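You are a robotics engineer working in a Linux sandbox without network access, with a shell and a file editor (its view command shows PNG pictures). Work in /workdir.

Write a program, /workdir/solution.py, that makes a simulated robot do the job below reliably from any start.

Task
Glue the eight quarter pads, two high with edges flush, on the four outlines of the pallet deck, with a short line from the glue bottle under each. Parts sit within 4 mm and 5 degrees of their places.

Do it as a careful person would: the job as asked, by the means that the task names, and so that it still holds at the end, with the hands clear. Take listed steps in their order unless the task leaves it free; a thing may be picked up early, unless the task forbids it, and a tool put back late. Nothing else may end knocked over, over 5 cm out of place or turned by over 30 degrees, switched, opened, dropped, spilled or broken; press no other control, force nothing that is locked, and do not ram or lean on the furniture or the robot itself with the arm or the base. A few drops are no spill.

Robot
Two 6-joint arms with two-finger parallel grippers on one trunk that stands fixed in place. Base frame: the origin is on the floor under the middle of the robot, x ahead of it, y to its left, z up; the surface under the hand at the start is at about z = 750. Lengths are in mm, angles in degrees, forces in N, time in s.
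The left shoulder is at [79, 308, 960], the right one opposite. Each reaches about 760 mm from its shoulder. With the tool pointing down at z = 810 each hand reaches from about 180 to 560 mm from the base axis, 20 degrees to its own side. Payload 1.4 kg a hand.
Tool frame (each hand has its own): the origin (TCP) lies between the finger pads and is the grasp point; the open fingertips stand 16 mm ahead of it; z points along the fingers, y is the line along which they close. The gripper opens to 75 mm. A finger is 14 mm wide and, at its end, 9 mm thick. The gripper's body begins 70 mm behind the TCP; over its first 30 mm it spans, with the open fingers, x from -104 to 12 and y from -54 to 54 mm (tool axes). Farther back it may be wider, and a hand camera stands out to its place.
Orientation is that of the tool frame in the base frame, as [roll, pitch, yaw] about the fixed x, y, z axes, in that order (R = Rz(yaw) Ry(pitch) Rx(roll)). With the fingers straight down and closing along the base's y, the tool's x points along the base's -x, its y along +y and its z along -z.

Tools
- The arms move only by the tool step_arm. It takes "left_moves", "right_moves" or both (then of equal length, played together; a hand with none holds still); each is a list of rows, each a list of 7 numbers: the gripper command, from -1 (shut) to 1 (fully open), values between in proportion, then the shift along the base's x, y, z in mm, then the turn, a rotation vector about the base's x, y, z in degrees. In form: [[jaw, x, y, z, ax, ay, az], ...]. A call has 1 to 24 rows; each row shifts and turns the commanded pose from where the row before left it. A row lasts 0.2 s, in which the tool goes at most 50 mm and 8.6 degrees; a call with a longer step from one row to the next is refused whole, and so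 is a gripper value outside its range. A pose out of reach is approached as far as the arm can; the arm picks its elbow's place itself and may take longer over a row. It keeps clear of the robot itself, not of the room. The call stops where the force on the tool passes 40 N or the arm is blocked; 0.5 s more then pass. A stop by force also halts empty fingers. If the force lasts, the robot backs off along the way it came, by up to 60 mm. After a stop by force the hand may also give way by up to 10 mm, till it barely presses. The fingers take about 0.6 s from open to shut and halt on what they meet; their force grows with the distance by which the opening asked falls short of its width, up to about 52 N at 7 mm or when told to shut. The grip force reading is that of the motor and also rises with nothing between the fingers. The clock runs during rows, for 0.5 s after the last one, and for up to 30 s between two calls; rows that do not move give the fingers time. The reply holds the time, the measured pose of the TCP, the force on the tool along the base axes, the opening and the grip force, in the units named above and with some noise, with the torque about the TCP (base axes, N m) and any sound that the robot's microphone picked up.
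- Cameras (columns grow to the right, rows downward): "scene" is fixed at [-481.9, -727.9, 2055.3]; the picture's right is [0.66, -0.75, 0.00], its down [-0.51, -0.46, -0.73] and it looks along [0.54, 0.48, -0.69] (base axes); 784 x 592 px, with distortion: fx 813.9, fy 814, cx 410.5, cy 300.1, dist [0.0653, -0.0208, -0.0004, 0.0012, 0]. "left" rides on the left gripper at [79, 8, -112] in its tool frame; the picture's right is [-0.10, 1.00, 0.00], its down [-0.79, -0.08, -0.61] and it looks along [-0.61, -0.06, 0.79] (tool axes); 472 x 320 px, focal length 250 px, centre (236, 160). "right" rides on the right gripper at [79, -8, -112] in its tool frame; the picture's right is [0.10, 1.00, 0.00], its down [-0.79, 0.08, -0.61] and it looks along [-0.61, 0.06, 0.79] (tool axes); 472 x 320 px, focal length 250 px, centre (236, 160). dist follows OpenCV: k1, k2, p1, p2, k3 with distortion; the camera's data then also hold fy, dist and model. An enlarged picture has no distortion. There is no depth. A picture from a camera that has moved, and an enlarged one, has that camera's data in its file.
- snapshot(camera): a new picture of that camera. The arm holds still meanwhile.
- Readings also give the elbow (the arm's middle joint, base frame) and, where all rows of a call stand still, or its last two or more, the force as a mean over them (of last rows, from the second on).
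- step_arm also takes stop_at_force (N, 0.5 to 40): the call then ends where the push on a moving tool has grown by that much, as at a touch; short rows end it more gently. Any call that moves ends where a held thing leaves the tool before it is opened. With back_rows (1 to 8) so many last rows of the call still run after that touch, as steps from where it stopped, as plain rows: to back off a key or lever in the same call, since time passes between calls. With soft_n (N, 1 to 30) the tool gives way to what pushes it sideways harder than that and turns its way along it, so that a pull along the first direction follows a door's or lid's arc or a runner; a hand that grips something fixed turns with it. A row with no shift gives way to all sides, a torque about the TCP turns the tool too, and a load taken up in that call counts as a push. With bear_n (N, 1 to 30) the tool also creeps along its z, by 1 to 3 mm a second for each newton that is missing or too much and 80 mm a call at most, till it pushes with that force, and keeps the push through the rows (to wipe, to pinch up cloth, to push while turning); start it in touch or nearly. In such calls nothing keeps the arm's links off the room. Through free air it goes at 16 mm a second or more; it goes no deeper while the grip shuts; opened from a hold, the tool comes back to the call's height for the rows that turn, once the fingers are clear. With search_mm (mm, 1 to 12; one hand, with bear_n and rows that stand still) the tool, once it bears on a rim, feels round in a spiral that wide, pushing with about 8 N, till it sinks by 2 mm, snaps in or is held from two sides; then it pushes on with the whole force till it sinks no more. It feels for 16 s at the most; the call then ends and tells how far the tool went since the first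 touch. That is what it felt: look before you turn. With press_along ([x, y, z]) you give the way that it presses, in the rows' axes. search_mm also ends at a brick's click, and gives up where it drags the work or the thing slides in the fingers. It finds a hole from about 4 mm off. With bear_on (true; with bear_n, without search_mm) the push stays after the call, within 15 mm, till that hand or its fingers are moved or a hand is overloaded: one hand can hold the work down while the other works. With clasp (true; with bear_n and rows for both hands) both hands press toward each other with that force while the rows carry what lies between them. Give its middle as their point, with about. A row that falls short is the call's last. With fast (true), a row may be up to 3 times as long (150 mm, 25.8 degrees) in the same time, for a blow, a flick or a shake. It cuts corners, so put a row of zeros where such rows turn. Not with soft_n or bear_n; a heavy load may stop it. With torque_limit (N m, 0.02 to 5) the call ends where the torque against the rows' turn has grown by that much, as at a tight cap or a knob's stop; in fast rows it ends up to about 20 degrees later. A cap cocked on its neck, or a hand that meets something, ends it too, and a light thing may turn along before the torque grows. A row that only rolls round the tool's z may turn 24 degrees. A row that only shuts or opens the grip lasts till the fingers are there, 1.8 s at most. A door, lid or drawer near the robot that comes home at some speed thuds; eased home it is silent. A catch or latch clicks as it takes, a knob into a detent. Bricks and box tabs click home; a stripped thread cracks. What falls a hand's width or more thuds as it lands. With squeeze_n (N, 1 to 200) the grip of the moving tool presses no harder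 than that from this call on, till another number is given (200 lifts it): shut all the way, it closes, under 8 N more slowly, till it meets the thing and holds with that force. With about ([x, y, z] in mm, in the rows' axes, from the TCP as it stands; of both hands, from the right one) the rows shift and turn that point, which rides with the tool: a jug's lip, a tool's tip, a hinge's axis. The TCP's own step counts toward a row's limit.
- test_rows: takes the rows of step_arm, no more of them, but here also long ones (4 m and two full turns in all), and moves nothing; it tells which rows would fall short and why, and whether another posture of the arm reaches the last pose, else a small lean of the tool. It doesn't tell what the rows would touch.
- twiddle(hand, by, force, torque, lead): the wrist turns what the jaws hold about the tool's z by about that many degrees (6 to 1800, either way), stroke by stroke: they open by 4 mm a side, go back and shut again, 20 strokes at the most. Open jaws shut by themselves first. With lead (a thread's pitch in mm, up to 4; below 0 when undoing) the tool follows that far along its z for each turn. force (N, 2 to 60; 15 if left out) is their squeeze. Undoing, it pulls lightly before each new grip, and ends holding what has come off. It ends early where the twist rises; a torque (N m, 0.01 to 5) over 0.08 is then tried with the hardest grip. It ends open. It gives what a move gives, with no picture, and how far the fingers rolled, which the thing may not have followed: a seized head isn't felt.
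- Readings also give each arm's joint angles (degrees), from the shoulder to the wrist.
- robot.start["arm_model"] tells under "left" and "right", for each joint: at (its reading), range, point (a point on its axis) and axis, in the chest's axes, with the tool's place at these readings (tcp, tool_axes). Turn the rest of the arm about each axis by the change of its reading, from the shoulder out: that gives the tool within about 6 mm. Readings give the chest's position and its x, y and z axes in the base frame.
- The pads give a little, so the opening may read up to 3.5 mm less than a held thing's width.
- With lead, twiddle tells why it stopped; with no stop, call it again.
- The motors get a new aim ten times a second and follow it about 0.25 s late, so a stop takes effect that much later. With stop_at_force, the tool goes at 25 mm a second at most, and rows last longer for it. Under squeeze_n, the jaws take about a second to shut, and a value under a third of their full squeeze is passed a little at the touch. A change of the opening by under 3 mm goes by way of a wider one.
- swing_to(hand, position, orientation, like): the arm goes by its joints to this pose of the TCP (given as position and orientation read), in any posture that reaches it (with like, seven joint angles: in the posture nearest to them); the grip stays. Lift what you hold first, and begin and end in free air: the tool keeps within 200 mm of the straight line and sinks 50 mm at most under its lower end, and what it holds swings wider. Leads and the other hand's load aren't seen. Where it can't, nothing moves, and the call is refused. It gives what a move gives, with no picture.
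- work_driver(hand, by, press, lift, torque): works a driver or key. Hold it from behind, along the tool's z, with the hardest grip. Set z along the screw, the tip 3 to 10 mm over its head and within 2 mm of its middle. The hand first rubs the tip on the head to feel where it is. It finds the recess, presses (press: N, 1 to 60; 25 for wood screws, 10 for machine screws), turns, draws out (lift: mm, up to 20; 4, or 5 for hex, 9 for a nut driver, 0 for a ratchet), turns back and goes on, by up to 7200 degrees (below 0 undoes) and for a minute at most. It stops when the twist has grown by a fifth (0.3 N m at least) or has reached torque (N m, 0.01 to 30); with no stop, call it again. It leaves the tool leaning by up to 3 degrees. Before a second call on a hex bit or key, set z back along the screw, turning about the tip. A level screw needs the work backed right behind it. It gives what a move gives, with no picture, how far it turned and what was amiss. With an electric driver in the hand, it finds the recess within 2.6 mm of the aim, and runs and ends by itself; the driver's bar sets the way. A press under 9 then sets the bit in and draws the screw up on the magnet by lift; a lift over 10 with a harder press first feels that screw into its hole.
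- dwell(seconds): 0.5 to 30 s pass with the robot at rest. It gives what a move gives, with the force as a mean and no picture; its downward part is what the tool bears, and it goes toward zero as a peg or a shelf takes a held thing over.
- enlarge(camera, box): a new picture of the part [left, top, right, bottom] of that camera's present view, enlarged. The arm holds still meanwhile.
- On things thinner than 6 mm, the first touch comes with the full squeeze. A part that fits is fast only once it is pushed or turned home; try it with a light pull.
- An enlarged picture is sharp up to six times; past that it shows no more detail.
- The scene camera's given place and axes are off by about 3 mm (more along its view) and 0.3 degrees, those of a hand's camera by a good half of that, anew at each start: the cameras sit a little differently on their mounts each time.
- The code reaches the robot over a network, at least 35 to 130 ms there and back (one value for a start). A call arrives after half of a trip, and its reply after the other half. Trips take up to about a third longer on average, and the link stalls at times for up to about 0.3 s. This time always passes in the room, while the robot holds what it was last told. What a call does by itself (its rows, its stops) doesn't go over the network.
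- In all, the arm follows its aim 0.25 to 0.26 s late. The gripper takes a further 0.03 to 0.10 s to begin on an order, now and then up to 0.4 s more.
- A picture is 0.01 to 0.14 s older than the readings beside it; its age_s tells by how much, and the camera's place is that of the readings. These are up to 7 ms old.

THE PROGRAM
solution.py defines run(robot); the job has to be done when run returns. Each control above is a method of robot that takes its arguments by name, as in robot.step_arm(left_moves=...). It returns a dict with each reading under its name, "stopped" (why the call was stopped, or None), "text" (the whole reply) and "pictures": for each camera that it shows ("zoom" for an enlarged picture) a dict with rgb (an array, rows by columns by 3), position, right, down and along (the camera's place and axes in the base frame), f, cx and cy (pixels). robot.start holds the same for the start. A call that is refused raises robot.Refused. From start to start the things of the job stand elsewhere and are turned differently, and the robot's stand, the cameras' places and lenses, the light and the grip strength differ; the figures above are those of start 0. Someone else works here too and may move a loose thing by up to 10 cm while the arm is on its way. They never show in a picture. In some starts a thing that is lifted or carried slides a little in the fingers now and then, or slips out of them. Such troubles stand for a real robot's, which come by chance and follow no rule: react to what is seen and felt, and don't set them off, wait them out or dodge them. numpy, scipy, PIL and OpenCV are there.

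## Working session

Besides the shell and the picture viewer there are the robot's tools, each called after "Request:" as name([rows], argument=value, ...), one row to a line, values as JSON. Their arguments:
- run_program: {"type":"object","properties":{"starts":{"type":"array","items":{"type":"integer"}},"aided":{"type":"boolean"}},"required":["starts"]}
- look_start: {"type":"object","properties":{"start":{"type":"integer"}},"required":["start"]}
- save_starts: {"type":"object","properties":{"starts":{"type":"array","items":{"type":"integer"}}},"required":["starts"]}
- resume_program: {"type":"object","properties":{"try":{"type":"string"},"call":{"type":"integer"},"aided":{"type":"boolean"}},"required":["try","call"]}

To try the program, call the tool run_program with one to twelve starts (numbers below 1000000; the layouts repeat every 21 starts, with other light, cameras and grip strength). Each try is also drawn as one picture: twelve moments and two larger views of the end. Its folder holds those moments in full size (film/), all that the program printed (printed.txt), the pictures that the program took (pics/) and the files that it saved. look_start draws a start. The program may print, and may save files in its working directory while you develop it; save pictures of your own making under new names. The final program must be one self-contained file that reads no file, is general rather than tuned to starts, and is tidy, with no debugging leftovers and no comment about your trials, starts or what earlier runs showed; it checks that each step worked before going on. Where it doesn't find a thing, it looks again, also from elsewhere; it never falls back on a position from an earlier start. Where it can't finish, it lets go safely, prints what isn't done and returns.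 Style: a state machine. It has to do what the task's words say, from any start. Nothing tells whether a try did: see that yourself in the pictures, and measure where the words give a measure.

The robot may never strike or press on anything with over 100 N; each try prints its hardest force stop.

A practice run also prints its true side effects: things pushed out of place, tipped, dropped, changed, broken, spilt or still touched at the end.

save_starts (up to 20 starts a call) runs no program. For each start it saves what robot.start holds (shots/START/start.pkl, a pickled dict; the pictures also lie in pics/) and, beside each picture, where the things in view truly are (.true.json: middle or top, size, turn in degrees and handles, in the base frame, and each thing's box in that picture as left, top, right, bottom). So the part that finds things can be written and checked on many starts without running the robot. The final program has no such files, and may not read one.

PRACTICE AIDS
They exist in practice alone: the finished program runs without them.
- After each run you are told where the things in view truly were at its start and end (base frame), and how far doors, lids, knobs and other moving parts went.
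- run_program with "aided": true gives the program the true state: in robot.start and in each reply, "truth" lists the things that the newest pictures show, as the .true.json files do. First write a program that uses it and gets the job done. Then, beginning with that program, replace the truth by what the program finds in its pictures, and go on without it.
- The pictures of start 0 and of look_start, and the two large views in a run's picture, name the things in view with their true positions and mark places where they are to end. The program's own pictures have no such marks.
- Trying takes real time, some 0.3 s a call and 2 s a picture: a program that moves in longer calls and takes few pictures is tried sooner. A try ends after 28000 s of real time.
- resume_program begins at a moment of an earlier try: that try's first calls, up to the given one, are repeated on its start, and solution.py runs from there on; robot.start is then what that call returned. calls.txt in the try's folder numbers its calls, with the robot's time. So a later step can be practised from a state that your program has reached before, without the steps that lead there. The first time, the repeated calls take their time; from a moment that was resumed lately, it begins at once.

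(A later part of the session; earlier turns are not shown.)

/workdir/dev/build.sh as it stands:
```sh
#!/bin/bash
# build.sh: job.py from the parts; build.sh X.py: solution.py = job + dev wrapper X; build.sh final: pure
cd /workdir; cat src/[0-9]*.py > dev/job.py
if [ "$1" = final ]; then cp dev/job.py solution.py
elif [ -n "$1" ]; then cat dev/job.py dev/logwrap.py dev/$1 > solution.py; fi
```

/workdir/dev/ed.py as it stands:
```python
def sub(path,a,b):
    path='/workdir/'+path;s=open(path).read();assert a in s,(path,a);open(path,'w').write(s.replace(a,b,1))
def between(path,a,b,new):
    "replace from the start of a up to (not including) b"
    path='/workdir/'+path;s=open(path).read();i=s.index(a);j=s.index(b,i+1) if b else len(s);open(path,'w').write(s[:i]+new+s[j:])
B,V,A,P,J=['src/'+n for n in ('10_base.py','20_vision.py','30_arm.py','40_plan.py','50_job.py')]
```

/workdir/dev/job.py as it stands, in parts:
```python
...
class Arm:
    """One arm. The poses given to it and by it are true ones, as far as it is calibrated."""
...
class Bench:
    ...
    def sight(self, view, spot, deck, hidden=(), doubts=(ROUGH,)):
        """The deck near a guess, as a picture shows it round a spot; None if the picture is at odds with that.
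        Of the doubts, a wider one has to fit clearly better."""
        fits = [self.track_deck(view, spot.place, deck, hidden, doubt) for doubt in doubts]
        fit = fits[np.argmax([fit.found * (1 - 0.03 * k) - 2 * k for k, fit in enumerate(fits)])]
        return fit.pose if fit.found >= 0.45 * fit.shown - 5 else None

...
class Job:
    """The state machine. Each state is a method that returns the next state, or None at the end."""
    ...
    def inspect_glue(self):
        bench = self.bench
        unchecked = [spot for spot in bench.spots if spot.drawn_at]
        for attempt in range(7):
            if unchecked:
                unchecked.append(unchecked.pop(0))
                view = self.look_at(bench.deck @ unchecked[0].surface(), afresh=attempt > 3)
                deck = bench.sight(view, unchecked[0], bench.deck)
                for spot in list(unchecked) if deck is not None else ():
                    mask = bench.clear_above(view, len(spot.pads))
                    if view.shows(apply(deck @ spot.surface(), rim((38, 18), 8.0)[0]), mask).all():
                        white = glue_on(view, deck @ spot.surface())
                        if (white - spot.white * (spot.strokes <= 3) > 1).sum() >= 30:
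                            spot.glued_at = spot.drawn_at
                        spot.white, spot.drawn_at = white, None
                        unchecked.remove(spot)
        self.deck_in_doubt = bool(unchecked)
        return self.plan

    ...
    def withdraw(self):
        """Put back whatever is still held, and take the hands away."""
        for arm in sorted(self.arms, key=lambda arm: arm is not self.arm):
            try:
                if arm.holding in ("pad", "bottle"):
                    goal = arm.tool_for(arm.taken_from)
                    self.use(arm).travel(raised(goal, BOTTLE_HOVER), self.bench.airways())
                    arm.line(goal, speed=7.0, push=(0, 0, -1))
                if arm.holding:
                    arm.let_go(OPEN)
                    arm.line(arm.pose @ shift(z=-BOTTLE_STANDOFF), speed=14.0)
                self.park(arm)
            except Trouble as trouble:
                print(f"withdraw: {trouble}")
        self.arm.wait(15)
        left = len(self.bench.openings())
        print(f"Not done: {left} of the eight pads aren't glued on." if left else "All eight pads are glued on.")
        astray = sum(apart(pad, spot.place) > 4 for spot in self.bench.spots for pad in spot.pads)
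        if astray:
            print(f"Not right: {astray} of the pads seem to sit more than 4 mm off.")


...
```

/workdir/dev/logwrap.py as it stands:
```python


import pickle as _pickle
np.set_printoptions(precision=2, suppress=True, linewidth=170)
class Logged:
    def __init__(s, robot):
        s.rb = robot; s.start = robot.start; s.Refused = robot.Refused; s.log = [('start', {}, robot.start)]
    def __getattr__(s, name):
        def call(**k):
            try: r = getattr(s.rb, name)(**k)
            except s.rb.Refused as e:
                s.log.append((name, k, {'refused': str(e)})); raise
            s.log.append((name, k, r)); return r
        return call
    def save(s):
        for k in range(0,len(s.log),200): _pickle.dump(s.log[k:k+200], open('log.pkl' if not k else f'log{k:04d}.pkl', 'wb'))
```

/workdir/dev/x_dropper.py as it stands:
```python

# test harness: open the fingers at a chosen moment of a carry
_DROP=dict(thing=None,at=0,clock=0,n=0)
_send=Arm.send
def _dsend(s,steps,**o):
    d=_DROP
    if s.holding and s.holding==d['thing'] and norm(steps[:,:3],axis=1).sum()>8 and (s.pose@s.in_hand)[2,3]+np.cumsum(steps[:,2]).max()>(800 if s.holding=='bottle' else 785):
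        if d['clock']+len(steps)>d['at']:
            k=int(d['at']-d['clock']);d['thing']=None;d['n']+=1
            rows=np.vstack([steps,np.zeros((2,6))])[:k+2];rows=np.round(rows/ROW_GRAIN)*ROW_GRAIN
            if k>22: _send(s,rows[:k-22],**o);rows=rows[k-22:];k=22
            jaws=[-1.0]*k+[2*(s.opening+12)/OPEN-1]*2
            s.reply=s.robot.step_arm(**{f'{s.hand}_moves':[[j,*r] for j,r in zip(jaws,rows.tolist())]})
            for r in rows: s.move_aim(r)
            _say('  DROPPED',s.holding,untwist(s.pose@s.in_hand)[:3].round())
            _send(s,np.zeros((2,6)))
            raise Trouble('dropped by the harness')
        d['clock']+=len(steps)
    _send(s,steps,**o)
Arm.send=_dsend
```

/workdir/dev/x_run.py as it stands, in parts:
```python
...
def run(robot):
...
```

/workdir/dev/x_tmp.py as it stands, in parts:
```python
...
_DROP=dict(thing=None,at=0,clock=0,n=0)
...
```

```bash
cd /workdir/dev; cat > e.py <<'EOF'
from ed import *
sub(J,'''        self.deck_in_doubt = bool(unchecked)
''','')
sub(J,'''        unchecked = [spot for spot in bench.spots if spot.drawn_at]
''','''        unchecked = [spot for spot in bench.spots if spot.drawn_at]
        self.deck_in_doubt = bool(unchecked)
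''')
sub(J,'''                deck = bench.sight(view, unchecked[0], bench.deck)
''','''                deck = bench.sight(view, unchecked[0], bench.deck)
                self.deck_in_doubt &= deck is None
''')
sub(J,'''                if arm.holding in ("pad", "bottle"):''','''                if arm.holding in ("pad", "bottle") and not (self.landing and self.landing.down):''')
EOF
PYTHONPATH=. python e.py
cat > x_droprun.py <<'EOF'

def main(J):
    rng=np.random.default_rng(int(abs(_RB.start['left_force'][0]*1000)+abs(_RB.start['right_position'][0]*10)))
    th=Arm.take_hold
    def hold(s,thing,*a):
        th(s,thing,*a);_DROP.update(thing='pad' if thing=='pad' and J.state.__name__=='pick' and rng.random()<0.4 else None,at=rng.uniform(6,26),clock=0)
    Arm.take_hold=hold
    pl=Job.plan
    def plan(s): return pl(s) if s.now<2200 else None
    plan.__name__='plan';Job.plan=plan
    J.run()
EOF
cat x_run.py x_dropper.py x_droprun.py > x_tmp.py; ./build.sh x_tmp.py
```

```text
(no output)
```

Request:
run_program(starts=[5,6])

```text
start 5: the program ran to its end; ended at 598 s after 278 calls; force stops 0; side effects: none; picture: runs/051_start5/film.png
truly, at the start (base frame, mm): quarter pad middle [326.0, -95.0, 765.0], turned -95.0 degrees; quarter pad middle [301.0, 478.0, 765.0], turned -55.0 degrees; quarter pad middle [405.0, -49.0, 765.0], turned -92.0 degrees; quarter pad middle [405.0, 458.0, 765.0], turned -96.0 degrees; quarter pad middle [500.0, -33.0, 765.0], turned -114.0 degrees; quarter pad middle [492.0, 491.0, 765.0], turned -79.0 degrees; quarter pad middle [687.0, 4.0, 765.0], turned 171.0 degrees; quarter pad middle [616.0, 464.0, 765.0], turned -96.0 degrees; corner protector middle [445.0, -352.0, 830.0], turned 10.0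 degrees; short wall middle [314.0, 755.0, 808.0], turned -90.0 degrees; short wall middle [347.0, 755.0, 808.0], turned -90.0 degrees; white divider middle [380.0, 755.0, 800.0], turned -90.0 degrees; pallet deck middle [415.0, 220.0, 765.0], turned -90.0 degrees; long wall middle [413.0, 755.0, 808.0], turned -90.0 degrees; long wall middle [446.0, 755.0, 808.0], turned -90.0 degrees; corner post middle [545.0, 690.0, 821.0], turned 180.0 degrees
truly, at the end (base frame, mm): quarter pad middle [326.0, -95.0, 765.0], turned -95.0 degrees; quarter pad middle [301.0, 478.0, 765.0], turned -55.0 degrees; quarter pad middle [479.0, 134.0, 788.0], turned -89.0 degrees; quarter pad middle [478.0, 306.0, 789.0], turned 90.0 degrees; quarter pad middle [377.0, 115.0, 788.0], turned -93.0 degrees; quarter pad middle [354.0, 308.0, 788.0], turned 90.0 degrees; quarter pad middle [687.0, 4.0, 765.0], turned 171.0 degrees; quarter pad middle [616.0, 464.0, 765.0], turned -96.0 degrees; corner protector middle [445.0, -352.0, 830.0], turned 10.0 degrees; long wall middle [446.0, 755.0, 808.0], turned -90.0 degrees; skew-cut single-ply offcut middle [572.0, -542.0, 925.0], turned 51.0 degrees
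bring_pad: dropped by the harness
bring_pad: dropped by the harness
bring_pad: dropped by the harness
bring_pad: dropped by the harness
A pad has fallen on the glue and sticks 29 mm and 3 degrees off its place.
Not done: 5 of the eight pads aren't glued on.
cpu 64 time 598

start 6: the program ran to its end; ended at 1048 s after 570 calls; force stops 0; side effects: none; picture: runs/051_start6/film.png
truly, at the start (base frame, mm): quarter pad middle [283.0, -62.0, 765.0], turned -94.0 degrees; quarter pad middle [312.0, 444.0, 765.0], turned -119.0 degrees; quarter pad middle [438.0, -122.0, 765.0], turned -61.0 degrees; quarter pad middle [414.0, 444.0, 765.0], turned -90.0 degrees; quarter pad middle [649.0, -170.0, 765.0], turned 66.0 degrees; quarter pad middle [498.0, 528.0, 765.0], turned -80.0 degrees; quarter pad middle [686.0, -8.0, 765.0], turned -103.0 degrees; quarter pad middle [599.0, 462.0, 765.0], turned -89.0 degrees; short wall middle [314.0, 705.0, 808.0], turned -90.0 degrees; short wall middle [347.0, 705.0, 808.0], turned -90.0 degrees; white divider middle [380.0, 705.0, 800.0], turned -90.0 degrees; long wall middle [413.0, 705.0, 808.0], turned -90.0 degrees; long wall middle [446.0, 705.0, 808.0], turned -90.0 degrees; corner protector middle [445.0, -402.0, 830.0], turned 10.0 degrees; corner post middle [545.0, 640.0, 821.0], turned 180.0 degrees; pallet deck middle [415.0, 170.0, 765.0], turned -90.0 degrees
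truly, at the end (base frame, mm): quarter pad middle [482.0, 80.0, 788.0], turned -90.0 degrees; quarter pad middle [355.0, 259.0, 819.0], turned 90.0 degrees; quarter pad middle [354.0, 83.0, 788.0], turned 90.0 degrees; quarter pad middle [354.0, 259.0, 788.0], turned 90.0 degrees; quarter pad middle [478.0, 259.0, 819.0], turned -90.0 degrees; quarter pad middle [477.0, 258.0, 788.0], turned 90.0 degrees; quarter pad middle [480.0, 80.0, 818.0], turned -90.0 degrees; quarter pad middle [426.0, 289.0, 823.0], turned 48.0 degrees; short wall middle [314.0, 705.0, 808.0], turned -90.0 degrees; corner protector middle [445.0, -402.0, 830.0], turned 10.0 degrees; short wall middle [347.0, 705.0, 808.0], turned -90.0 degrees; white divider middle [380.0, 705.0, 800.0], turned -90.0 degrees; long wall middle [413.0, 705.0, 808.0], turned -90.0 degrees; long wall middle [446.0, 705.0, 808.0], turned -90.0 degrees; skew-cut single-ply offcut middle [572.0, -592.0, 925.0], turned 51.0 degrees; corner post middle [545.0, 640.0, 821.0], turned 180.0 degrees
bring_pad: dropped by the harness
bring_pad: dropped by the harness
bring_pad: the left arm was stopped: stopped in row 1 (left hand): the held thing left the tool; the commanded pose is now the measured one
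take_up_pad: the fingers shut to 39 mm, not on the pad
A pad has fallen where no hand can get at it.
Not done: 1 of the eight pads aren't glued on.
Not right: 1 of the pads seem to sit more than 4 mm off.
cpu 95 time 1048
```

```bash
cd /workdir/dev; ./build.sh x_run.py; mkdir -p ../tmp/src_052; cp ../src/* ../tmp/src_052/; cat score.py | head -60
```

```text
"score.py: paste 'truly, at the end' lines on stdin -> worst errors of the pads against the deck"
import sys,re,numpy as np
for line in sys.stdin:
    if 'middle' not in line: continue
    T=[(m[0].strip(),np.array(eval(m[1])),float(m[2])) for m in re.findall(r'([a-z\- ]+) middle (\[.*?\]), turned (-?[\d.]+)',line)]
    pads=[t for t in T if t[0].endswith('quarter pad')];deck=[t for t in T if t[0].endswith('deck')][0]
    P=np.array([p[1] for p in pads])-deck[1];best=None
    for a in deck[2]+np.linspace(-.5,.5,5):
        c,s=np.cos(np.radians(a)),np.sin(np.radians(a));L=P[:,:2]@np.array([[c,-s],[s,c]]);e=np.hypot(*(np.abs(L)-[88,61.5]).T)
        if best is None or (e**2).sum()<(best**2).sum(): best=e
    print(line[:4],len(pads),best.round(1),'yaw',max(abs((p[2]-deck[2]+90)%180-90) for p in pads))
```

Request:
run_program(starts=[102,103,104,105,106,107,108,109,110,111,112,113])

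```text
start 102: the program ran to its end; ended at 1052 s after 567 calls; force stops 0; side effects: none; picture: runs/052_start102/film.png
truly, at the start (base frame, mm): quarter pad middle [312.0, -137.0, 765.0], turned -106.0 degrees; quarter pad middle [321.0, 442.0, 765.0], turned -88.0 degrees; quarter pad middle [426.0, -181.0, 765.0], turned -88.0 degrees; quarter pad middle [410.0, 347.0, 765.0], turned -80.0 degrees; quarter pad middle [504.0, -161.0, 765.0], turned -85.0 degrees; quarter pad middle [654.0, 143.0, 765.0], turned 121.0 degrees; quarter pad middle [724.0, -8.0, 765.0], turned -96.0 degrees; quarter pad middle [524.0, 458.0, 765.0], turned 9.0 degrees; short wall middle [314.0, 655.0, 808.0], turned -90.0 degrees; short wall middle [347.0, 655.0, 808.0], turned -90.0 degrees; white divider middle [380.0, 655.0, 800.0], turned -90.0 degrees; long wall middle [413.0, 655.0, 808.0], turned -90.0 degrees; long wall middle [446.0, 655.0, 808.0], turned -90.0 degrees; corner post middle [545.0, 590.0, 821.0], turned 180.0 degrees; corner post middle [545.0, 650.0, 821.0], turned 90.0 degrees; corner protector middle [445.0, -452.0, 830.0], turned 10.0 degrees
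truly, at the end (base frame, mm): quarter pad middle [477.0, 208.0, 788.0], turned -90.0 degrees; quarter pad middle [354.0, 209.0, 819.0], turned 90.0 degrees; quarter pad middle [355.0, 32.0, 789.0], turned -90.0 degrees; quarter pad middle [354.0, 208.0, 789.0], turned 90.0 degrees; quarter pad middle [477.0, 30.0, 819.0], turned -90.0 degrees; quarter pad middle [477.0, 208.0, 819.0], turned -90.0 degrees; quarter pad middle [355.0, 33.0, 820.0], turned -90.0 degrees; quarter pad middle [477.0, 33.0, 788.0], turned -90.0 degrees; corner protector middle [445.0, -452.0, 830.0], turned 10.0 degrees; white divider middle [380.0, 655.0, 800.0], turned -90.0 degrees; long wall middle [413.0, 655.0, 808.0], turned -90.0 degrees; long wall middle [446.0, 655.0, 808.0], turned -90.0 degrees; skew-cut single-ply offcut middle [572.0, -642.0, 925.0], turned 51.0 degrees
take_bottle: the bottle doesn't sit right in the fingers
All eight pads are glued on.
cpu 91 time 1052

start 103: the program ran to its end; ended at 889 s after 480 calls; force stops 0; side effects: none; picture: runs/052_start103/film.png
truly, at the start (base frame, mm): quarter pad middle [321.0, -128.0, 765.0], turned 124.0 degrees; quarter pad middle [327.0, 440.0, 765.0], turned -78.0 degrees; quarter pad middle [455.0, -162.0, 765.0], turned 26.0 degrees; quarter pad middle [417.0, 443.0, 765.0], turned -91.0 degrees; quarter pad middle [656.0, -252.0, 765.0], turned -126.0 degrees; quarter pad middle [555.0, 392.0, 765.0], turned -76.0 degrees; quarter pad middle [631.0, -102.0, 765.0], turned -126.0 degrees; quarter pad middle [603.0, 243.0, 765.0], turned -97.0 degrees; corner protector middle [445.0, -452.0, 830.0], turned 10.0 degrees; short wall middle [314.0, 655.0, 808.0], turned -90.0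 degrees; short wall middle [347.0, 655.0, 808.0], turned -90.0 degrees; white divider middle [380.0, 655.0, 800.0], turned -90.0 degrees; long wall middle [413.0, 655.0, 808.0], turned -90.0 degrees; long wall middle [446.0, 655.0, 808.0], turned -90.0 degrees; corner post middle [545.0, 590.0, 821.0], turned 180.0 degrees; corner post middle [545.0, 650.0, 821.0], turned 90.0 degrees
truly, at the end (base frame, mm): quarter pad middle [353.0, 33.0, 818.0], turned -90.0 degrees; quarter pad middle [354.0, 209.0, 788.0], turned -90.0 degrees; quarter pad middle [354.0, 33.0, 788.0], turned 90.0 degrees; quarter pad middle [478.0, 209.0, 788.0], turned 90.0 degrees; quarter pad middle [476.0, 32.0, 818.0], turned -90.0 degrees; quarter pad middle [354.0, 209.0, 818.0], turned 90.0 degrees; quarter pad middle [477.0, 33.0, 788.0], turned -90.0 degrees; quarter pad middle [478.0, 208.0, 819.0], turned 89.0 degrees; short wall middle [314.0, 655.0, 808.0], turned -90.0 degrees; short wall middle [347.0, 655.0, 808.0], turned -90.0 degrees; white divider middle [380.0, 655.0, 800.0], turned -90.0 degrees; corner protector middle [445.0, -452.0, 830.0], turned 10.0 degrees; long wall middle [413.0, 655.0, 808.0], turned -90.0 degrees; long wall middle [446.0, 655.0, 808.0], turned -90.0 degrees; corner post middle [545.0, 590.0, 821.0], turned 180.0 degrees; skew-cut single-ply offcut middle [572.0, -642.0, 925.0], turned 51.0 degrees
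All eight pads are glued on.
cpu 75 time 889

start 104: the program ran to its end; ended at 778 s after 437 calls; force stops 0; side effects: none; picture: runs/052_start104/film.png
truly, at the start (base frame, mm): quarter pad middle [339.0, -94.0, 765.0], turned -92.0 degrees; quarter pad middle [312.0, 532.0, 765.0], turned 152.0 degrees; quarter pad middle [420.0, -105.0, 765.0], turned -95.0 degrees; quarter pad middle [332.0, 405.0, 765.0], turned -90.0 degrees; quarter pad middle [514.0, -92.0, 765.0], turned -105.0 degrees; quarter pad middle [594.0, 214.0, 765.0], turned 90.0 degrees; quarter pad middle [713.0, -81.0, 765.0], turned -136.0 degrees; quarter pad middle [495.0, 466.0, 765.0], turned 169.0 degrees; short wall middle [314.0, 705.0, 808.0], turned -90.0 degrees; short wall middle [347.0, 705.0, 808.0], turned -90.0 degrees; white divider middle [380.0, 705.0, 800.0], turned -90.0 degrees; long wall middle [413.0, 705.0, 808.0], turned -90.0 degrees; corner protector middle [445.0, -402.0, 830.0], turned 10.0 degrees; long wall middle [446.0, 705.0, 808.0], turned -90.0 degrees; corner post middle [545.0, 640.0, 821.0], turned 180.0 degrees; pallet deck middle [415.0, 170.0, 765.0], turned -90.0 degrees
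truly, at the end (base frame, mm): quarter pad middle [478.0, 83.0, 788.0], turned -90.0 degrees; quarter pad middle [355.0, 259.0, 819.0], turned 90.0 degrees; quarter pad middle [355.0, 84.0, 789.0], turned -90.0 degrees; quarter pad middle [355.0, 259.0, 788.0], turned 90.0 degrees; quarter pad middle [355.0, 83.0, 819.0], turned -90.0 degrees; quarter pad middle [477.0, 260.0, 819.0], turned -90.0 degrees; quarter pad middle [477.0, 82.0, 818.0], turned -90.0 degrees; quarter pad middle [478.0, 259.0, 788.0], turned 90.0 degrees; short wall middle [314.0, 705.0, 808.0], turned -90.0 degrees; short wall middle [347.0, 705.0, 808.0], turned -90.0 degrees; corner protector middle [445.0, -402.0, 830.0], turned 10.0 degrees; white divider middle [380.0, 705.0, 800.0], turned -90.0 degrees; long wall middle [413.0, 705.0, 808.0], turned -90.0 degrees; long wall middle [446.0, 705.0, 808.0], turned -90.0 degrees; skew-cut single-ply offcut middle [572.0, -592.0, 925.0], turned 51.0 degrees; corner post middle [545.0, 640.0, 821.0], turned 180.0 degrees
All eight pads are glued on.
cpu 66 time 778

start 105: the program ran to its end; ended at 918 s after 501 calls; force stops 0; side effects: none; picture: runs/052_start105/film.png
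truly, at the start (base frame, mm): quarter pad middle [353.0, -152.0, 765.0], turned 53.0 degrees; quarter pad middle [382.0, 396.0, 765.0], turned -126.0 degrees; quarter pad middle [452.0, -242.0, 765.0], turned 92.0 degrees; quarter pad middle [637.0, 153.0, 765.0], turned 180.0 degrees; quarter pad middle [550.0, -166.0, 765.0], turned -70.0 degrees; quarter pad middle [515.0, 412.0, 765.0], turned 123.0 degrees; quarter pad middle [694.0, -111.0, 765.0], turned 11.0 degrees; quarter pad middle [634.0, 294.0, 765.0], turned 85.0 degrees; short wall middle [364.0, 655.0, 808.0], turned -90.0 degrees; short wall middle [397.0, 655.0, 808.0], turned -90.0 degrees; white divider middle [430.0, 655.0, 800.0], turned -90.0 degrees; long wall middle [463.0, 655.0, 808.0], turned -90.0 degrees; long wall middle [496.0, 655.0, 808.0], turned -90.0 degrees; corner post middle [595.0, 590.0, 821.0], turned 180.0 degrees; pallet deck middle [465.0, 120.0, 765.0], turned -90.0 degrees; corner protector middle [495.0, -452.0, 830.0], turned 10.0 degrees
truly, at the end (base frame, mm): quarter pad middle [526.0, 204.0, 818.0], turned 90.0 degrees; quarter pad middle [526.0, 209.0, 788.0], turned -90.0 degrees; quarter pad middle [404.0, 33.0, 788.0], turned -90.0 degrees; quarter pad middle [526.0, 33.0, 788.0], turned 90.0 degrees; quarter pad middle [527.0, 35.0, 819.0], turned 90.0 degrees; quarter pad middle [404.0, 209.0, 788.0], turned 90.0 degrees; quarter pad middle [402.0, 32.0, 819.0], turned 90.0 degrees; quarter pad middle [403.0, 209.0, 819.0], turned -90.0 degrees; long wall middle [463.0, 655.0, 808.0], turned -90.0 degrees; corner protector middle [495.0, -452.0, 830.0], turned 10.0 degrees; long wall middle [496.0, 655.0, 808.0], turned -90.0 degrees
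All eight pads are glued on.
cpu 78 time 918

start 106: the program ran to its end; ended at 896 s after 469 calls; force stops 0; side effects: none; picture: runs/052_start106/film.png
truly, at the start (base frame, mm): quarter pad middle [310.0, -164.0, 765.0], turned -19.0 degrees; quarter pad middle [299.0, 409.0, 765.0], turned -85.0 degrees; quarter pad middle [423.0, -177.0, 765.0], turned -88.0 degrees; quarter pad middle [377.0, 374.0, 765.0], turned -86.0 degrees; quarter pad middle [534.0, -126.0, 765.0], turned -118.0 degrees; quarter pad middle [619.0, 269.0, 765.0], turned -87.0 degrees; quarter pad middle [637.0, -94.0, 765.0], turned 86.0 degrees; quarter pad middle [497.0, 416.0, 765.0], turned 115.0 degrees; short wall middle [314.0, 655.0, 808.0], turned -90.0 degrees; short wall middle [347.0, 655.0, 808.0], turned -90.0 degrees; white divider middle [380.0, 655.0, 800.0], turned -90.0 degrees; long wall middle [413.0, 655.0, 808.0], turned -90.0 degrees; long wall middle [446.0, 655.0, 808.0], turned -90.0 degrees; corner post middle [545.0, 590.0, 821.0], turned 180.0 degrees; corner protector middle [445.0, -452.0, 830.0], turned 10.0 degrees; pallet deck middle [415.0, 120.0, 765.0], turned -90.0 degrees
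truly, at the end (base frame, mm): quarter pad middle [355.0, 32.0, 788.0], turned 90.0 degrees; quarter pad middle [355.0, 208.0, 789.0], turned 90.0 degrees; quarter pad middle [355.0, 32.0, 818.0], turned -90.0 degrees; quarter pad middle [476.0, 206.0, 820.0], turned 90.0 degrees; quarter pad middle [478.0, 32.0, 788.0], turned -90.0 degrees; quarter pad middle [355.0, 208.0, 819.0], turned 90.0 degrees; quarter pad middle [477.0, 34.0, 819.0], turned 91.0 degrees; quarter pad middle [478.0, 208.0, 788.0], turned 90.0 degrees; corner protector middle [445.0, -452.0, 830.0], turned 10.0 degrees; white divider middle [380.0, 655.0, 800.0], turned -90.0 degrees; long wall middle [413.0, 655.0, 808.0], turned -90.0 degrees; long wall middle [446.0, 655.0, 808.0], turned -90.0 degrees; skew-cut single-ply offcut middle [572.0, -642.0, 925.0], turned 51.0 degrees; corner post middle [545.0, 590.0, 821.0], turned 180.0 degrees
All eight pads are glued on.
cpu 74 time 896

start 107: the program ran to its end; ended at 782 s after 424 calls; force stops 0; side effects: none; picture: runs/052_start107/film.png
truly, at the start (base frame, mm): quarter pad middle [310.0, -187.0, 765.0], turned 136.0 degrees; quarter pad middle [307.0, 505.0, 765.0], turned 40.0 degrees; quarter pad middle [423.0, -108.0, 765.0], turned -85.0 degrees; quarter pad middle [425.0, 451.0, 765.0], turned -105.0 degrees; quarter pad middle [502.0, -101.0, 765.0], turned -88.0 degrees; quarter pad middle [607.0, 195.0, 765.0], turned -67.0 degrees; quarter pad middle [614.0, -50.0, 765.0], turned -172.0 degrees; quarter pad middle [601.0, 424.0, 765.0], turned 33.0 degrees; corner protector middle [445.0, -402.0, 830.0], turned 10.0 degrees; short wall middle [314.0, 705.0, 808.0], turned -90.0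 degrees; short wall middle [347.0, 705.0, 808.0], turned -90.0 degrees; white divider middle [380.0, 705.0, 800.0], turned -90.0 degrees; long wall middle [413.0, 705.0, 808.0], turned -90.0 degrees; long wall middle [446.0, 705.0, 808.0], turned -90.0 degrees; pallet deck middle [415.0, 170.0, 765.0], turned -90.0 degrees; corner post middle [545.0, 640.0, 821.0], turned 180.0 degrees
truly, at the end (base frame, mm): quarter pad middle [354.0, 83.0, 818.0], turned -90.0 degrees; quarter pad middle [354.0, 259.0, 819.0], turned -90.0 degrees; quarter pad middle [479.0, 259.0, 789.0], turned -90.0 degrees; quarter pad middle [355.0, 259.0, 788.0], turned 90.0 degrees; quarter pad middle [354.0, 83.0, 788.0], turned -90.0 degrees; quarter pad middle [478.0, 257.0, 820.0], turned -90.0 degrees; quarter pad middle [479.0, 83.0, 789.0], turned -90.0 degrees; quarter pad middle [480.0, 82.0, 819.0], turned -89.0 degrees; short wall middle [314.0, 705.0, 808.0], turned -90.0 degrees; corner protector middle [445.0, -402.0, 830.0], turned 10.0 degrees; short wall middle [347.0, 705.0, 808.0], turned -90.0 degrees; white divider middle [380.0, 705.0, 800.0], turned -90.0 degrees; long wall middle [413.0, 705.0, 808.0], turned -90.0 degrees; long wall middle [446.0, 705.0, 808.0], turned -90.0 degrees; skew-cut single-ply offcut middle [572.0, -592.0, 925.0], turned 51.0 degrees; corner post middle [545.0, 640.0, 821.0], turned 180.0 degrees
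All eight pads are glued on.
cpu 62 time 782

start 108: the program ran to its end; ended at 953 s after 526 calls; force stops 0; side effects: none; picture: runs/052_start108/film.png
truly, at the start (base frame, mm): quarter pad middle [351.0, -212.0, 765.0], turned -87.0 degrees; quarter pad middle [382.0, 452.0, 765.0], turned 118.0 degrees; quarter pad middle [442.0, -180.0, 765.0], turned 107.0 degrees; quarter pad middle [662.0, 191.0, 765.0], turned 65.0 degrees; quarter pad middle [541.0, -122.0, 765.0], turned -88.0 degrees; quarter pad middle [507.0, 480.0, 765.0], turned 81.0 degrees; quarter pad middle [704.0, -144.0, 765.0], turned 78.0 degrees; quarter pad middle [667.0, 486.0, 765.0], turned 31.0 degrees; short wall middle [364.0, 655.0, 808.0], turned -90.0 degrees; short wall middle [397.0, 655.0, 808.0], turned -90.0 degrees; white divider middle [430.0, 655.0, 800.0], turned -90.0 degrees; corner protector middle [495.0, -452.0, 830.0], turned 10.0 degrees; long wall middle [463.0, 655.0, 808.0], turned -90.0 degrees; long wall middle [496.0, 655.0, 808.0], turned -90.0 degrees; corner post middle [595.0, 590.0, 821.0], turned 180.0 degrees; pallet deck middle [465.0, 120.0, 765.0], turned -90.0 degrees
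truly, at the end (base frame, mm): quarter pad middle [404.0, 33.0, 819.0], turned -90.0 degrees; quarter pad middle [404.0, 208.0, 789.0], turned 90.0 degrees; quarter pad middle [403.0, 32.0, 789.0], turned 90.0 degrees; quarter pad middle [404.0, 208.0, 819.0], turned -90.0 degrees; quarter pad middle [527.0, 32.0, 789.0], turned -90.0 degrees; quarter pad middle [528.0, 31.0, 818.0], turned -90.0 degrees; quarter pad middle [529.0, 210.0, 819.0], turned -90.0 degrees; quarter pad middle [527.0, 208.0, 789.0], turned -90.0 degrees; short wall middle [364.0, 655.0, 808.0], turned -90.0 degrees; short wall middle [397.0, 655.0, 808.0], turned -90.0 degrees; corner protector middle [495.0, -452.0, 830.0], turned 10.0 degrees; white divider middle [430.0, 655.0, 800.0], turned -90.0 degrees; long wall middle [463.0, 655.0, 808.0], turned -90.0 degrees; long wall middle [496.0, 655.0, 808.0], turned -90.0 degrees
All eight pads are glued on.
cpu 85 time 953

start 109: the program ran to its end; ended at 803 s after 434 calls; force stops 0; side effects: none; picture: runs/052_start109/film.png
truly, at the start (base frame, mm): quarter pad middle [646.0, 306.0, 765.0], turned 137.0 degrees; quarter pad middle [23.0, 619.0, 765.0], turned -43.0 degrees; quarter pad middle [547.0, 155.0, 765.0], turned -82.0 degrees; quarter pad middle [88.0, 496.0, 765.0], turned -90.0 degrees; quarter pad middle [434.0, 128.0, 765.0], turned -52.0 degrees; quarter pad middle [215.0, 758.0, 765.0], turned 5.0 degrees; quarter pad middle [640.0, 438.0, 765.0], turned -29.0 degrees; quarter pad middle [478.0, 603.0, 765.0], turned 97.0 degrees; pallet deck middle [315.0, 414.0, 765.0], turned -45.0 degrees; foam-tipped glue bottle middle [506.0, 477.0, 839.0], turned -45.0 degrees
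truly, at the end (base frame, mm): quarter pad middle [422.0, 396.0, 819.0], turned 135.0 degrees; quarter pad middle [421.0, 397.0, 789.0], turned 135.0 degrees; quarter pad middle [333.0, 309.0, 788.0], turned 135.0 degrees; quarter pad middle [210.0, 434.0, 788.0], turned 135.0 degrees; quarter pad middle [296.0, 520.0, 788.0], turned 135.0 degrees; quarter pad middle [295.0, 521.0, 819.0], turned 135.0 degrees; quarter pad middle [333.0, 309.0, 819.0], turned -45.0 degrees; quarter pad middle [209.0, 434.0, 818.0], turned 135.0 degrees; pallet deck middle [315.0, 415.0, 765.0], turned -45.0 degrees; foam-tipped glue bottle middle [504.0, 478.0, 839.0], turned -43.0 degrees; corner post middle [74.0, 837.0, 821.0], turned -135.0 degrees; long wall middle [-65.0, 791.0, 808.0], turned -45.0 degrees; long wall middle [-42.0, 814.0, 808.0], turned -45.0 degrees; short wall middle [-112.0, 744.0, 808.0], turned -45.0 degrees; white divider middle [-88.0, 767.0, 800.0], turned -45.0 degrees; short wall middle [-135.0, 721.0, 808.0], turned -45.0 degrees
All eight pads are glued on.
cpu 64 time 803

start 110: the program ran to its end; ended at 973 s after 512 calls; force stops 0; side effects: none; picture: runs/052_start110/film.png
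truly, at the start (base frame, mm): quarter pad middle [326.0, -95.0, 765.0], turned -95.0 degrees; quarter pad middle [301.0, 478.0, 765.0], turned -55.0 degrees; quarter pad middle [405.0, -49.0, 765.0], turned -92.0 degrees; quarter pad middle [405.0, 458.0, 765.0], turned -96.0 degrees; quarter pad middle [500.0, -33.0, 765.0], turned -114.0 degrees; quarter pad middle [492.0, 491.0, 765.0], turned -79.0 degrees; quarter pad middle [687.0, 4.0, 765.0], turned 171.0 degrees; quarter pad middle [616.0, 464.0, 765.0], turned -96.0 degrees; corner protector middle [445.0, -352.0, 830.0], turned 10.0 degrees; short wall middle [314.0, 755.0, 808.0], turned -90.0 degrees; short wall middle [347.0, 755.0, 808.0], turned -90.0 degrees; white divider middle [380.0, 755.0, 800.0], turned -90.0 degrees; long wall middle [413.0, 755.0, 808.0], turned -90.0 degrees; pallet deck middle [415.0, 220.0, 765.0], turned -90.0 degrees; long wall middle [446.0, 755.0, 808.0], turned -90.0 degrees; foam-tipped glue bottle middle [595.0, 130.0, 839.0], turned -90.0 degrees
truly, at the end (base frame, mm): quarter pad middle [354.0, 132.0, 788.0], turned -90.0 degrees; quarter pad middle [354.0, 308.0, 819.0], turned -90.0 degrees; quarter pad middle [478.0, 132.0, 789.0], turned -90.0 degrees; quarter pad middle [355.0, 308.0, 789.0], turned -90.0 degrees; quarter pad middle [353.0, 130.0, 819.0], turned -89.0 degrees; quarter pad middle [478.0, 308.0, 789.0], turned -90.0 degrees; quarter pad middle [478.0, 131.0, 819.0], turned 90.0 degrees; quarter pad middle [478.0, 309.0, 820.0], turned 90.0 degrees; corner protector middle [445.0, -352.0, 830.0], turned 10.0 degrees; skew-cut single-ply offcut middle [572.0, -542.0, 925.0], turned 51.0 degrees
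pick: the right hand doesn't get to its place
All eight pads are glued on.
cpu 92 time 973

start 111: the program ran to its end; ended at 846 s after 479 calls; force stops 0; side effects: none; picture: runs/052_start111/film.png
truly, at the start (base frame, mm): quarter pad middle [283.0, -62.0, 765.0], turned -94.0 degrees; quarter pad middle [312.0, 444.0, 765.0], turned -119.0 degrees; quarter pad middle [438.0, -122.0, 765.0], turned -61.0 degrees; quarter pad middle [414.0, 444.0, 765.0], turned -90.0 degrees; quarter pad middle [649.0, -170.0, 765.0], turned 66.0 degrees; quarter pad middle [498.0, 528.0, 765.0], turned -80.0 degrees; quarter pad middle [686.0, -8.0, 765.0], turned -103.0 degrees; quarter pad middle [599.0, 462.0, 765.0], turned -89.0 degrees; short wall middle [314.0, 705.0, 808.0], turned -90.0 degrees; short wall middle [347.0, 705.0, 808.0], turned -90.0 degrees; white divider middle [380.0, 705.0, 800.0], turned -90.0 degrees; long wall middle [413.0, 705.0, 808.0], turned -90.0 degrees; long wall middle [446.0, 705.0, 808.0], turned -90.0 degrees; corner post middle [545.0, 640.0, 821.0], turned 180.0 degrees; pallet deck middle [415.0, 170.0, 765.0], turned -90.0 degrees; corner protector middle [445.0, -402.0, 830.0], turned 10.0 degrees
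truly, at the end (base frame, mm): quarter pad middle [478.0, 83.0, 788.0], turned -90.0 degrees; quarter pad middle [355.0, 259.0, 819.0], turned 90.0 degrees; quarter pad middle [355.0, 84.0, 788.0], turned 90.0 degrees; quarter pad middle [355.0, 259.0, 789.0], turned 90.0 degrees; quarter pad middle [478.0, 82.0, 819.0], turned 90.0 degrees; quarter pad middle [478.0, 259.0, 788.0], turned 90.0 degrees; quarter pad middle [356.0, 82.0, 818.0], turned -90.0 degrees; quarter pad middle [478.0, 261.0, 819.0], turned -90.0 degrees; short wall middle [314.0, 705.0, 808.0], turned -90.0 degrees; corner protector middle [445.0, -402.0, 830.0], turned 10.0 degrees; short wall middle [347.0, 705.0, 808.0], turned -90.0 degrees; white divider middle [380.0, 705.0, 800.0], turned -90.0 degrees; long wall middle [413.0, 705.0, 808.0], turned -90.0 degrees; long wall middle [446.0, 705.0, 808.0], turned -90.0 degrees; skew-cut single-ply offcut middle [572.0, -592.0, 925.0], turned 51.0 degrees; corner post middle [545.0, 640.0, 821.0], turned 180.0 degrees
All eight pads are glued on.
cpu 71 time 846

start 112: the program ran to its end; ended at 780 s after 446 calls; force stops 0; side effects: none; picture: runs/052_start112/film.png
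truly, at the start (base frame, mm): quarter pad middle [422.0, 112.0, 765.0], turned 148.0 degrees; quarter pad middle [48.0, 481.0, 765.0], turned 149.0 degrees; quarter pad middle [593.0, 127.0, 765.0], turned -141.0 degrees; quarter pad middle [104.0, 554.0, 765.0], turned -39.0 degrees; quarter pad middle [553.0, 241.0, 765.0], turned -36.0 degrees; quarter pad middle [260.0, 598.0, 765.0], turned 7.0 degrees; quarter pad middle [560.0, 526.0, 765.0], turned -37.0 degrees; quarter pad middle [385.0, 554.0, 765.0], turned -138.0 degrees; corner post middle [74.0, 766.0, 821.0], turned -135.0 degrees; pallet deck middle [315.0, 343.0, 765.0], turned -45.0 degrees; long wall middle [-42.0, 743.0, 808.0], turned -45.0 degrees; long wall middle [-65.0, 720.0, 808.0], turned -45.0 degrees; corner post middle [31.0, 810.0, 821.0], turned 135.0 degrees; white divider middle [-88.0, 697.0, 800.0], turned -45.0 degrees; leaflet middle [409.0, 780.0, 883.0], turned -47.0 degrees; corner post middle [4.0, 853.0, 821.0], turned 45.0 degrees
truly, at the end (base frame, mm): quarter pad middle [330.0, 469.0, 801.0], turned 129.0 degrees; quarter pad middle [235.0, 391.0, 791.0], turned -50.0 degrees; quarter pad middle [329.0, 467.0, 830.0], turned 130.0 degrees; quarter pad middle [345.0, 252.0, 822.0], turned 129.0 degrees; quarter pad middle [439.0, 330.0, 830.0], turned -51.0 degrees; quarter pad middle [347.0, 254.0, 791.0], turned -51.0 degrees; quarter pad middle [233.0, 390.0, 821.0], turned -51.0 degrees; quarter pad middle [441.0, 333.0, 800.0], turned 129.0 degrees; pallet deck middle [339.0, 362.0, 773.0], turned -51.0 degrees; corner post middle [74.0, 766.0, 821.0], turned -135.0 degrees; foam-tipped glue bottle middle [503.0, 406.0, 839.0], turned -46.0 degrees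; leaflet middle [409.0, 780.0, 883.0], turned -47.0 degrees; long wall middle [-42.0, 743.0, 808.0], turned -45.0 degrees; long wall middle [-65.0, 720.0, 808.0], turned -45.0 degrees; corner post middle [31.0, 810.0, 821.0], turned 135.0 degrees; white divider middle [-88.0, 697.0, 800.0], turned -45.0 degrees
All eight pads are glued on.
cpu 49 time 780

start 113: the program ran to its end; ended at 840 s after 444 calls; force stops 0; side effects: none; picture: runs/052_start113/film.png
truly, at the start (base frame, mm): quarter pad middle [360.0, -286.0, 765.0], turned 21.0 degrees; quarter pad middle [357.0, 260.0, 765.0], turned 56.0 degrees; quarter pad middle [465.0, -266.0, 765.0], turned -85.0 degrees; quarter pad middle [493.0, 265.0, 765.0], turned -118.0 degrees; quarter pad middle [561.0, -244.0, 765.0], turned -70.0 degrees; quarter pad middle [620.0, 282.0, 765.0], turned -137.0 degrees; quarter pad middle [676.0, -210.0, 765.0], turned 131.0 degrees; quarter pad middle [651.0, 114.0, 765.0], turned -14.0 degrees; short wall middle [364.0, 555.0, 808.0], turned -90.0 degrees; short wall middle [397.0, 555.0, 808.0], turned -90.0 degrees; white divider middle [430.0, 555.0, 800.0], turned -90.0 degrees; long wall middle [463.0, 555.0, 808.0], turned -90.0 degrees; long wall middle [496.0, 555.0, 808.0], turned -90.0 degrees; corner protector middle [495.0, -552.0, 830.0], turned 10.0 degrees; corner post middle [595.0, 490.0, 821.0], turned 180.0 degrees; corner post middle [595.0, 550.0, 821.0], turned 90.0 degrees
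truly, at the end (base frame, mm): quarter pad middle [403.0, -69.0, 788.0], turned 91.0 degrees; quarter pad middle [403.0, 107.0, 819.0], turned -90.0 degrees; quarter pad middle [404.0, -70.0, 819.0], turned 90.0 degrees; quarter pad middle [402.0, 107.0, 789.0], turned 90.0 degrees; quarter pad middle [526.0, -68.0, 788.0], turned 90.0 degrees; quarter pad middle [526.0, 107.0, 788.0], turned 90.0 degrees; quarter pad middle [526.0, -70.0, 819.0], turned -90.0 degrees; quarter pad middle [527.0, 107.0, 819.0], turned -89.0 degrees; short wall middle [364.0, 555.0, 808.0], turned -90.0 degrees; short wall middle [397.0, 555.0, 808.0], turned -90.0 degrees; white divider middle [430.0, 555.0, 800.0], turned -90.0 degrees; corner protector middle [495.0, -552.0, 830.0], turned 10.0 degrees; long wall middle [463.0, 555.0, 808.0], turned -90.0 degrees; long wall middle [496.0, 555.0, 808.0], turned -90.0 degrees
All eight pads are glued on.
cpu 74 time 840
```

```bash
cd /workdir; grep -c "RESYNC" runs/052_*/trace.txt | grep -v ":0"; grep "settle miss\|RESYNC" runs/052_*/trace.txt | cut -c1-150 | head -20; echo; grep "laid" runs/052_start105/trace.txt; grep "laid" runs/052_start107/trace.txt
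```

```text
runs/052_start102/trace.txt:2
runs/052_start110/trace.txt:5
runs/052_start102/trace.txt: 648.7 #349   RESYNC [-0.1 -0.4  2.4 -1.9 -0.1  0. ] [-0.1  0.  -0.4  0.6  0.1 -0.1]
runs/052_start102/trace.txt: 698.2 #374   RESYNC [ 0.2 -0.6 -1.   2.1  0.7  0.2] [-0.  -1.5  0.6  0.3 -0.3 -0.2]
runs/052_start105/trace.txt: 660.8 #348   settle miss [4.4 1.  1.2]
runs/052_start105/trace.txt: 834.3 #454   settle miss [-3.9  1.9 -7.3]
runs/052_start110/trace.txt: 783.3 #418   RESYNC [ 0.  -0.1 -1.7 -0.4  0.2  0.2] [-0.   0.2 -0.3  0.2 -0.3 -0.5]
runs/052_start110/trace.txt: 796.3 #427   RESYNC [ 0.7  1.  -2.5  2.9  2.4 -0.4] [-0.1 -0.4  1.6  0.3 -0.5 -0.3]
runs/052_start110/trace.txt: 804.6 #433   settle miss [-9.5 -3.4 -3.7]
runs/052_start110/trace.txt: 826.7 #437   RESYNC [ 0.1 -1.1  2.6 -0.4  0.2  0.2] [-0.  -1.6  1.6 -1.6 -0.5  0. ]
runs/052_start110/trace.txt: 832.5 #440   RESYNC [ 0.7  1.  -1.7  1.8  2.5  0.6] [ 0.1 -1.4  1.  -1.2 -0.4  0.1]
runs/052_start110/trace.txt: 852.7 #450   RESYNC [ 0.1  0.9 -1.4  2.  -0.3  0.2] [-0.5 -0.4 -0.5  0.2 -1.5 -0.6]

 304.2 #141 laid 0 [ 0.14 -0.52 15.    0.    0.   -0.32]
 346.5 #168 laid 1 [ 0.42 -0.3  15.    0.    0.   -0.29]
 383.0 #193 laid 2 [ 0.48 -0.53 15.    0.    0.   -0.06]
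 434.6 #223 laid 3 [-0.48  0.07 15.    0.    0.    0.1 ]
 648.7 #339 laid 0 [ 0.08 -1.   45.    0.    0.    0.23]
 703.9 #376 laid 2 [ 0.16 -0.55 45.    0.    0.    0.14]
 763.6 #416 laid 3 [ 0.74 -0.92 45.    0.    0.   -0.02]
 896.5 #498 laid 1 [-0.35 -0.3  45.    0.    0.   -0.06]
 280.3 #132 laid 0 [ 0.21  1.74 15.    0.    0.   -0.1 ]
 340.3 #168 laid 1 [-0.54  1.82 15.    0.    0.    0.19]
 388.8 #197 laid 2 [-0.19  0.44 15.    0.    0.   -0.07]
 439.8 #228 laid 3 [-0.61 -0.46 15.    0.    0.    0.08]
 606.6 #326 laid 0 [-0.04  1.1  45.    0.    0.   -0.06]
 660.3 #360 laid 1 [ 0.25  2.04 45.    0.    0.    0.14]
 707.7 #390 laid 2 [ 0.31  0.2  45.    0.    0.   -0.07]
 760.2 #421 laid 3 [-0.41  0.1  45.    0.    0.    0.02]
```

```bash
cd /workdir; awk '$1>640' runs/052_start105/trace.txt | cut -c1-170 | head -90
```

```text
 648.7 #339 laid 0 [ 0.08 -1.   45.    0.    0.    0.23]
 648.7 #339 == check_pad left
 648.7 #340   sight [-1.7 -0.1 -0.1 -0.   0.  -0. ] 66 80 err 
 652.0 #342   sight [-1.1 -0.1  1.2 -0.1  0.   0. ] 93 112 err 
 652.0 #342 == pick left [501. 380.] t-0 b-0 r0 y-0 -> 2 2
 660.8 #348   settle miss [4.4 1.  1.2]
 669.0 #354 == gauge_pad left
 669.0 #355   hand [-1.62  0.25 -0.58  0.01 -0.02  0.01] 52.2 (85, 92)
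 669.0 #355 == bring_pad left
 677.5 #358   SLID [ 0.23  0.   -6.32  0.    0.27  0.01]
 677.5 #358   sight [-1.1  1.7  1.7 -0.  -0.1  0.1] 94 114 err [ 1.13 -1.65 40.61  0.42 -0.11 -0.02]
 679.8 #360   sight [-1.6 -0.2  1.6 -0.  -0.1  0.1] 101 126 err [ 3.03  4.55  7.76  1.1  -0.36 -0.11]
 682.3 #362 == lower_pad left
 684.4 #365   sight [-0.8 -0.3  1.6 -0.  -0.1  0. ] 110 127 err [-0.46  1.2   4.07  0.35  0.57 -0.02]
 690.2 #371   sight [-1.1 -0.5  1.6 -0.  -0.1 -0. ] 111 129 err [ 0.16 -0.55 -1.86 -0.64  0.35  0.14]
 690.2 #371 == fix_pad left
 703.9 #376 laid 2 [ 0.16 -0.55 45.    0.    0.    0.14]
 703.9 #376 == check_pad left
 703.9 #377   sight [-1.8 -0.2  0.4 -0.2  0.1 -0. ] 156 172 err 
 703.9 #377 == pick right [ 650. -139.] t35 b12 r0 y-0 -> 3 34
 722.6 #385 == gauge_pad right
 722.6 #386   hand [-1.51  0.22 -1.52 -0.23 -0.34 -0.03] 52.4 (90, 92)
 722.6 #386 == bring_pad right
 727.1 #388   sight [-0.5  1.   0.1 -0.  -0.  -0. ] 89 99 err [-3.26  3.44 42.76  0.17  0.49 -0.18]
 729.5 #390   sight [ 0.   0.5  0.  -0.  -0.   0. ] 83 99 err [ 3.96 -3.55 11.71 -1.41 -0.79  0.33]
 731.1 #391 == lower_pad right
 737.3 #398   sight [-1.   0.7  0.1 -0.  -0.   0. ] 95 114 err [ 0.34 -0.45  3.57 -0.21  0.09  0.12]
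 742.1 #403   sight [-0.9  1.2  0.1 -0.  -0.   0. ] 98 108 err [ 2.32 -0.74  0.97 -0.29 -0.41  0.11]
 743.5 #404 == lower_pad right
 745.6 #407   sight [-0.6  0.8  0.  -0.  -0.   0. ] 97 109 err [ 0.25 -0.48  2.98 -0.31  0.01 -0.04]
 749.8 #411   sight [-0.9  0.8  0.1 -0.   0.   0. ] 99 110 err [-0.74  0.92  0.77  0.15  0.33 -0.02]
 749.8 #411 == fix_pad right
 763.6 #416 laid 3 [ 0.74 -0.92 45.    0.    0.   -0.02]
 763.6 #416 == check_pad right
 763.6 #417   sight [-0.6 -0.6  0.2 -0.2  0.  -0.1] 93 103 err 
 763.6 #417 == pick right [ 559. -158.] t-0 b-0 r-9 y0 -> [ 398. -150.] 63
 780.0 #426 == set_down right
 792.4 #433 == take_bottle left
 811.0 #442   hand [ 0.46  0.07 -1.3   0.04 -0.94 -0.4 ] 40.7 (29, 29)
 811.0 #442 == draw_lines left
 813.8 #444   hand [ 0.52  0.36 -1.29  0.02 -0.78 -0.38] 40.7 (28, 29)
 827.1 #449 == return_bottle left
 830.0 #451   hand [ 0.39 -0.02 -1.33  0.09 -1.22 -0.46] 40.7 (29, 29)
 834.3 #454   settle miss [-3.9  1.9 -7.3]
 841.8 #459   hand [ 0.04  0.27 -1.23  0.15 -2.03 -0.54] 40.7 (27, 29)
 845.6 #462 == inspect_glue left
 847.9 #464   sight [-0.9  0.3  0.3 -0.  -0.  -0.1] 137 146 err 
 847.9 #464   glue 58 449
 847.9 #464 == pick left [ 395. -150.] t35 b-0 r0 y-0 -> 1 31
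 858.2 #471 == gauge_pad left
 858.2 #472   hand [-1.42  0.16  1.23 -0.14  0.03  0.11] 52.0 (80, 92)
 858.2 #472 == bring_pad left
 862.9 #474   sight [-0.   0.8  0.2 -0.   0.   0. ] 40 57 err [-0.04 -0.19 48.09  0.16  0.17 -0.23]
 865.5 #476   sight [-1.5  0.6  0.1 -0.  -0.   0. ] 50 67 err [ 2.76  1.74 10.16  1.04 -0.58 -0.08]
 868.1 #478 == lower_pad left
 876.3 #487   sight [-1.4 -0.   0.1 -0.  -0.   0. ] 43 61 err [-0.62  0.34  3.63  0.19  0.59  0.02]
 882.7 #493   sight [-1.3 -0.2  0.1 -0.  -0.  -0. ] 40 62 err [-0.35 -0.3   1.16  0.04  0.84 -0.06]
 882.7 #493 == fix_pad left
 896.5 #498 laid 1 [-0.35 -0.3  45.    0.    0.   -0.06]
 896.5 #498 == check_pad left
 896.5 #499   sight [-1.2  0.9  0.6 -0.  -0.   0.1] 51 65 err 
```

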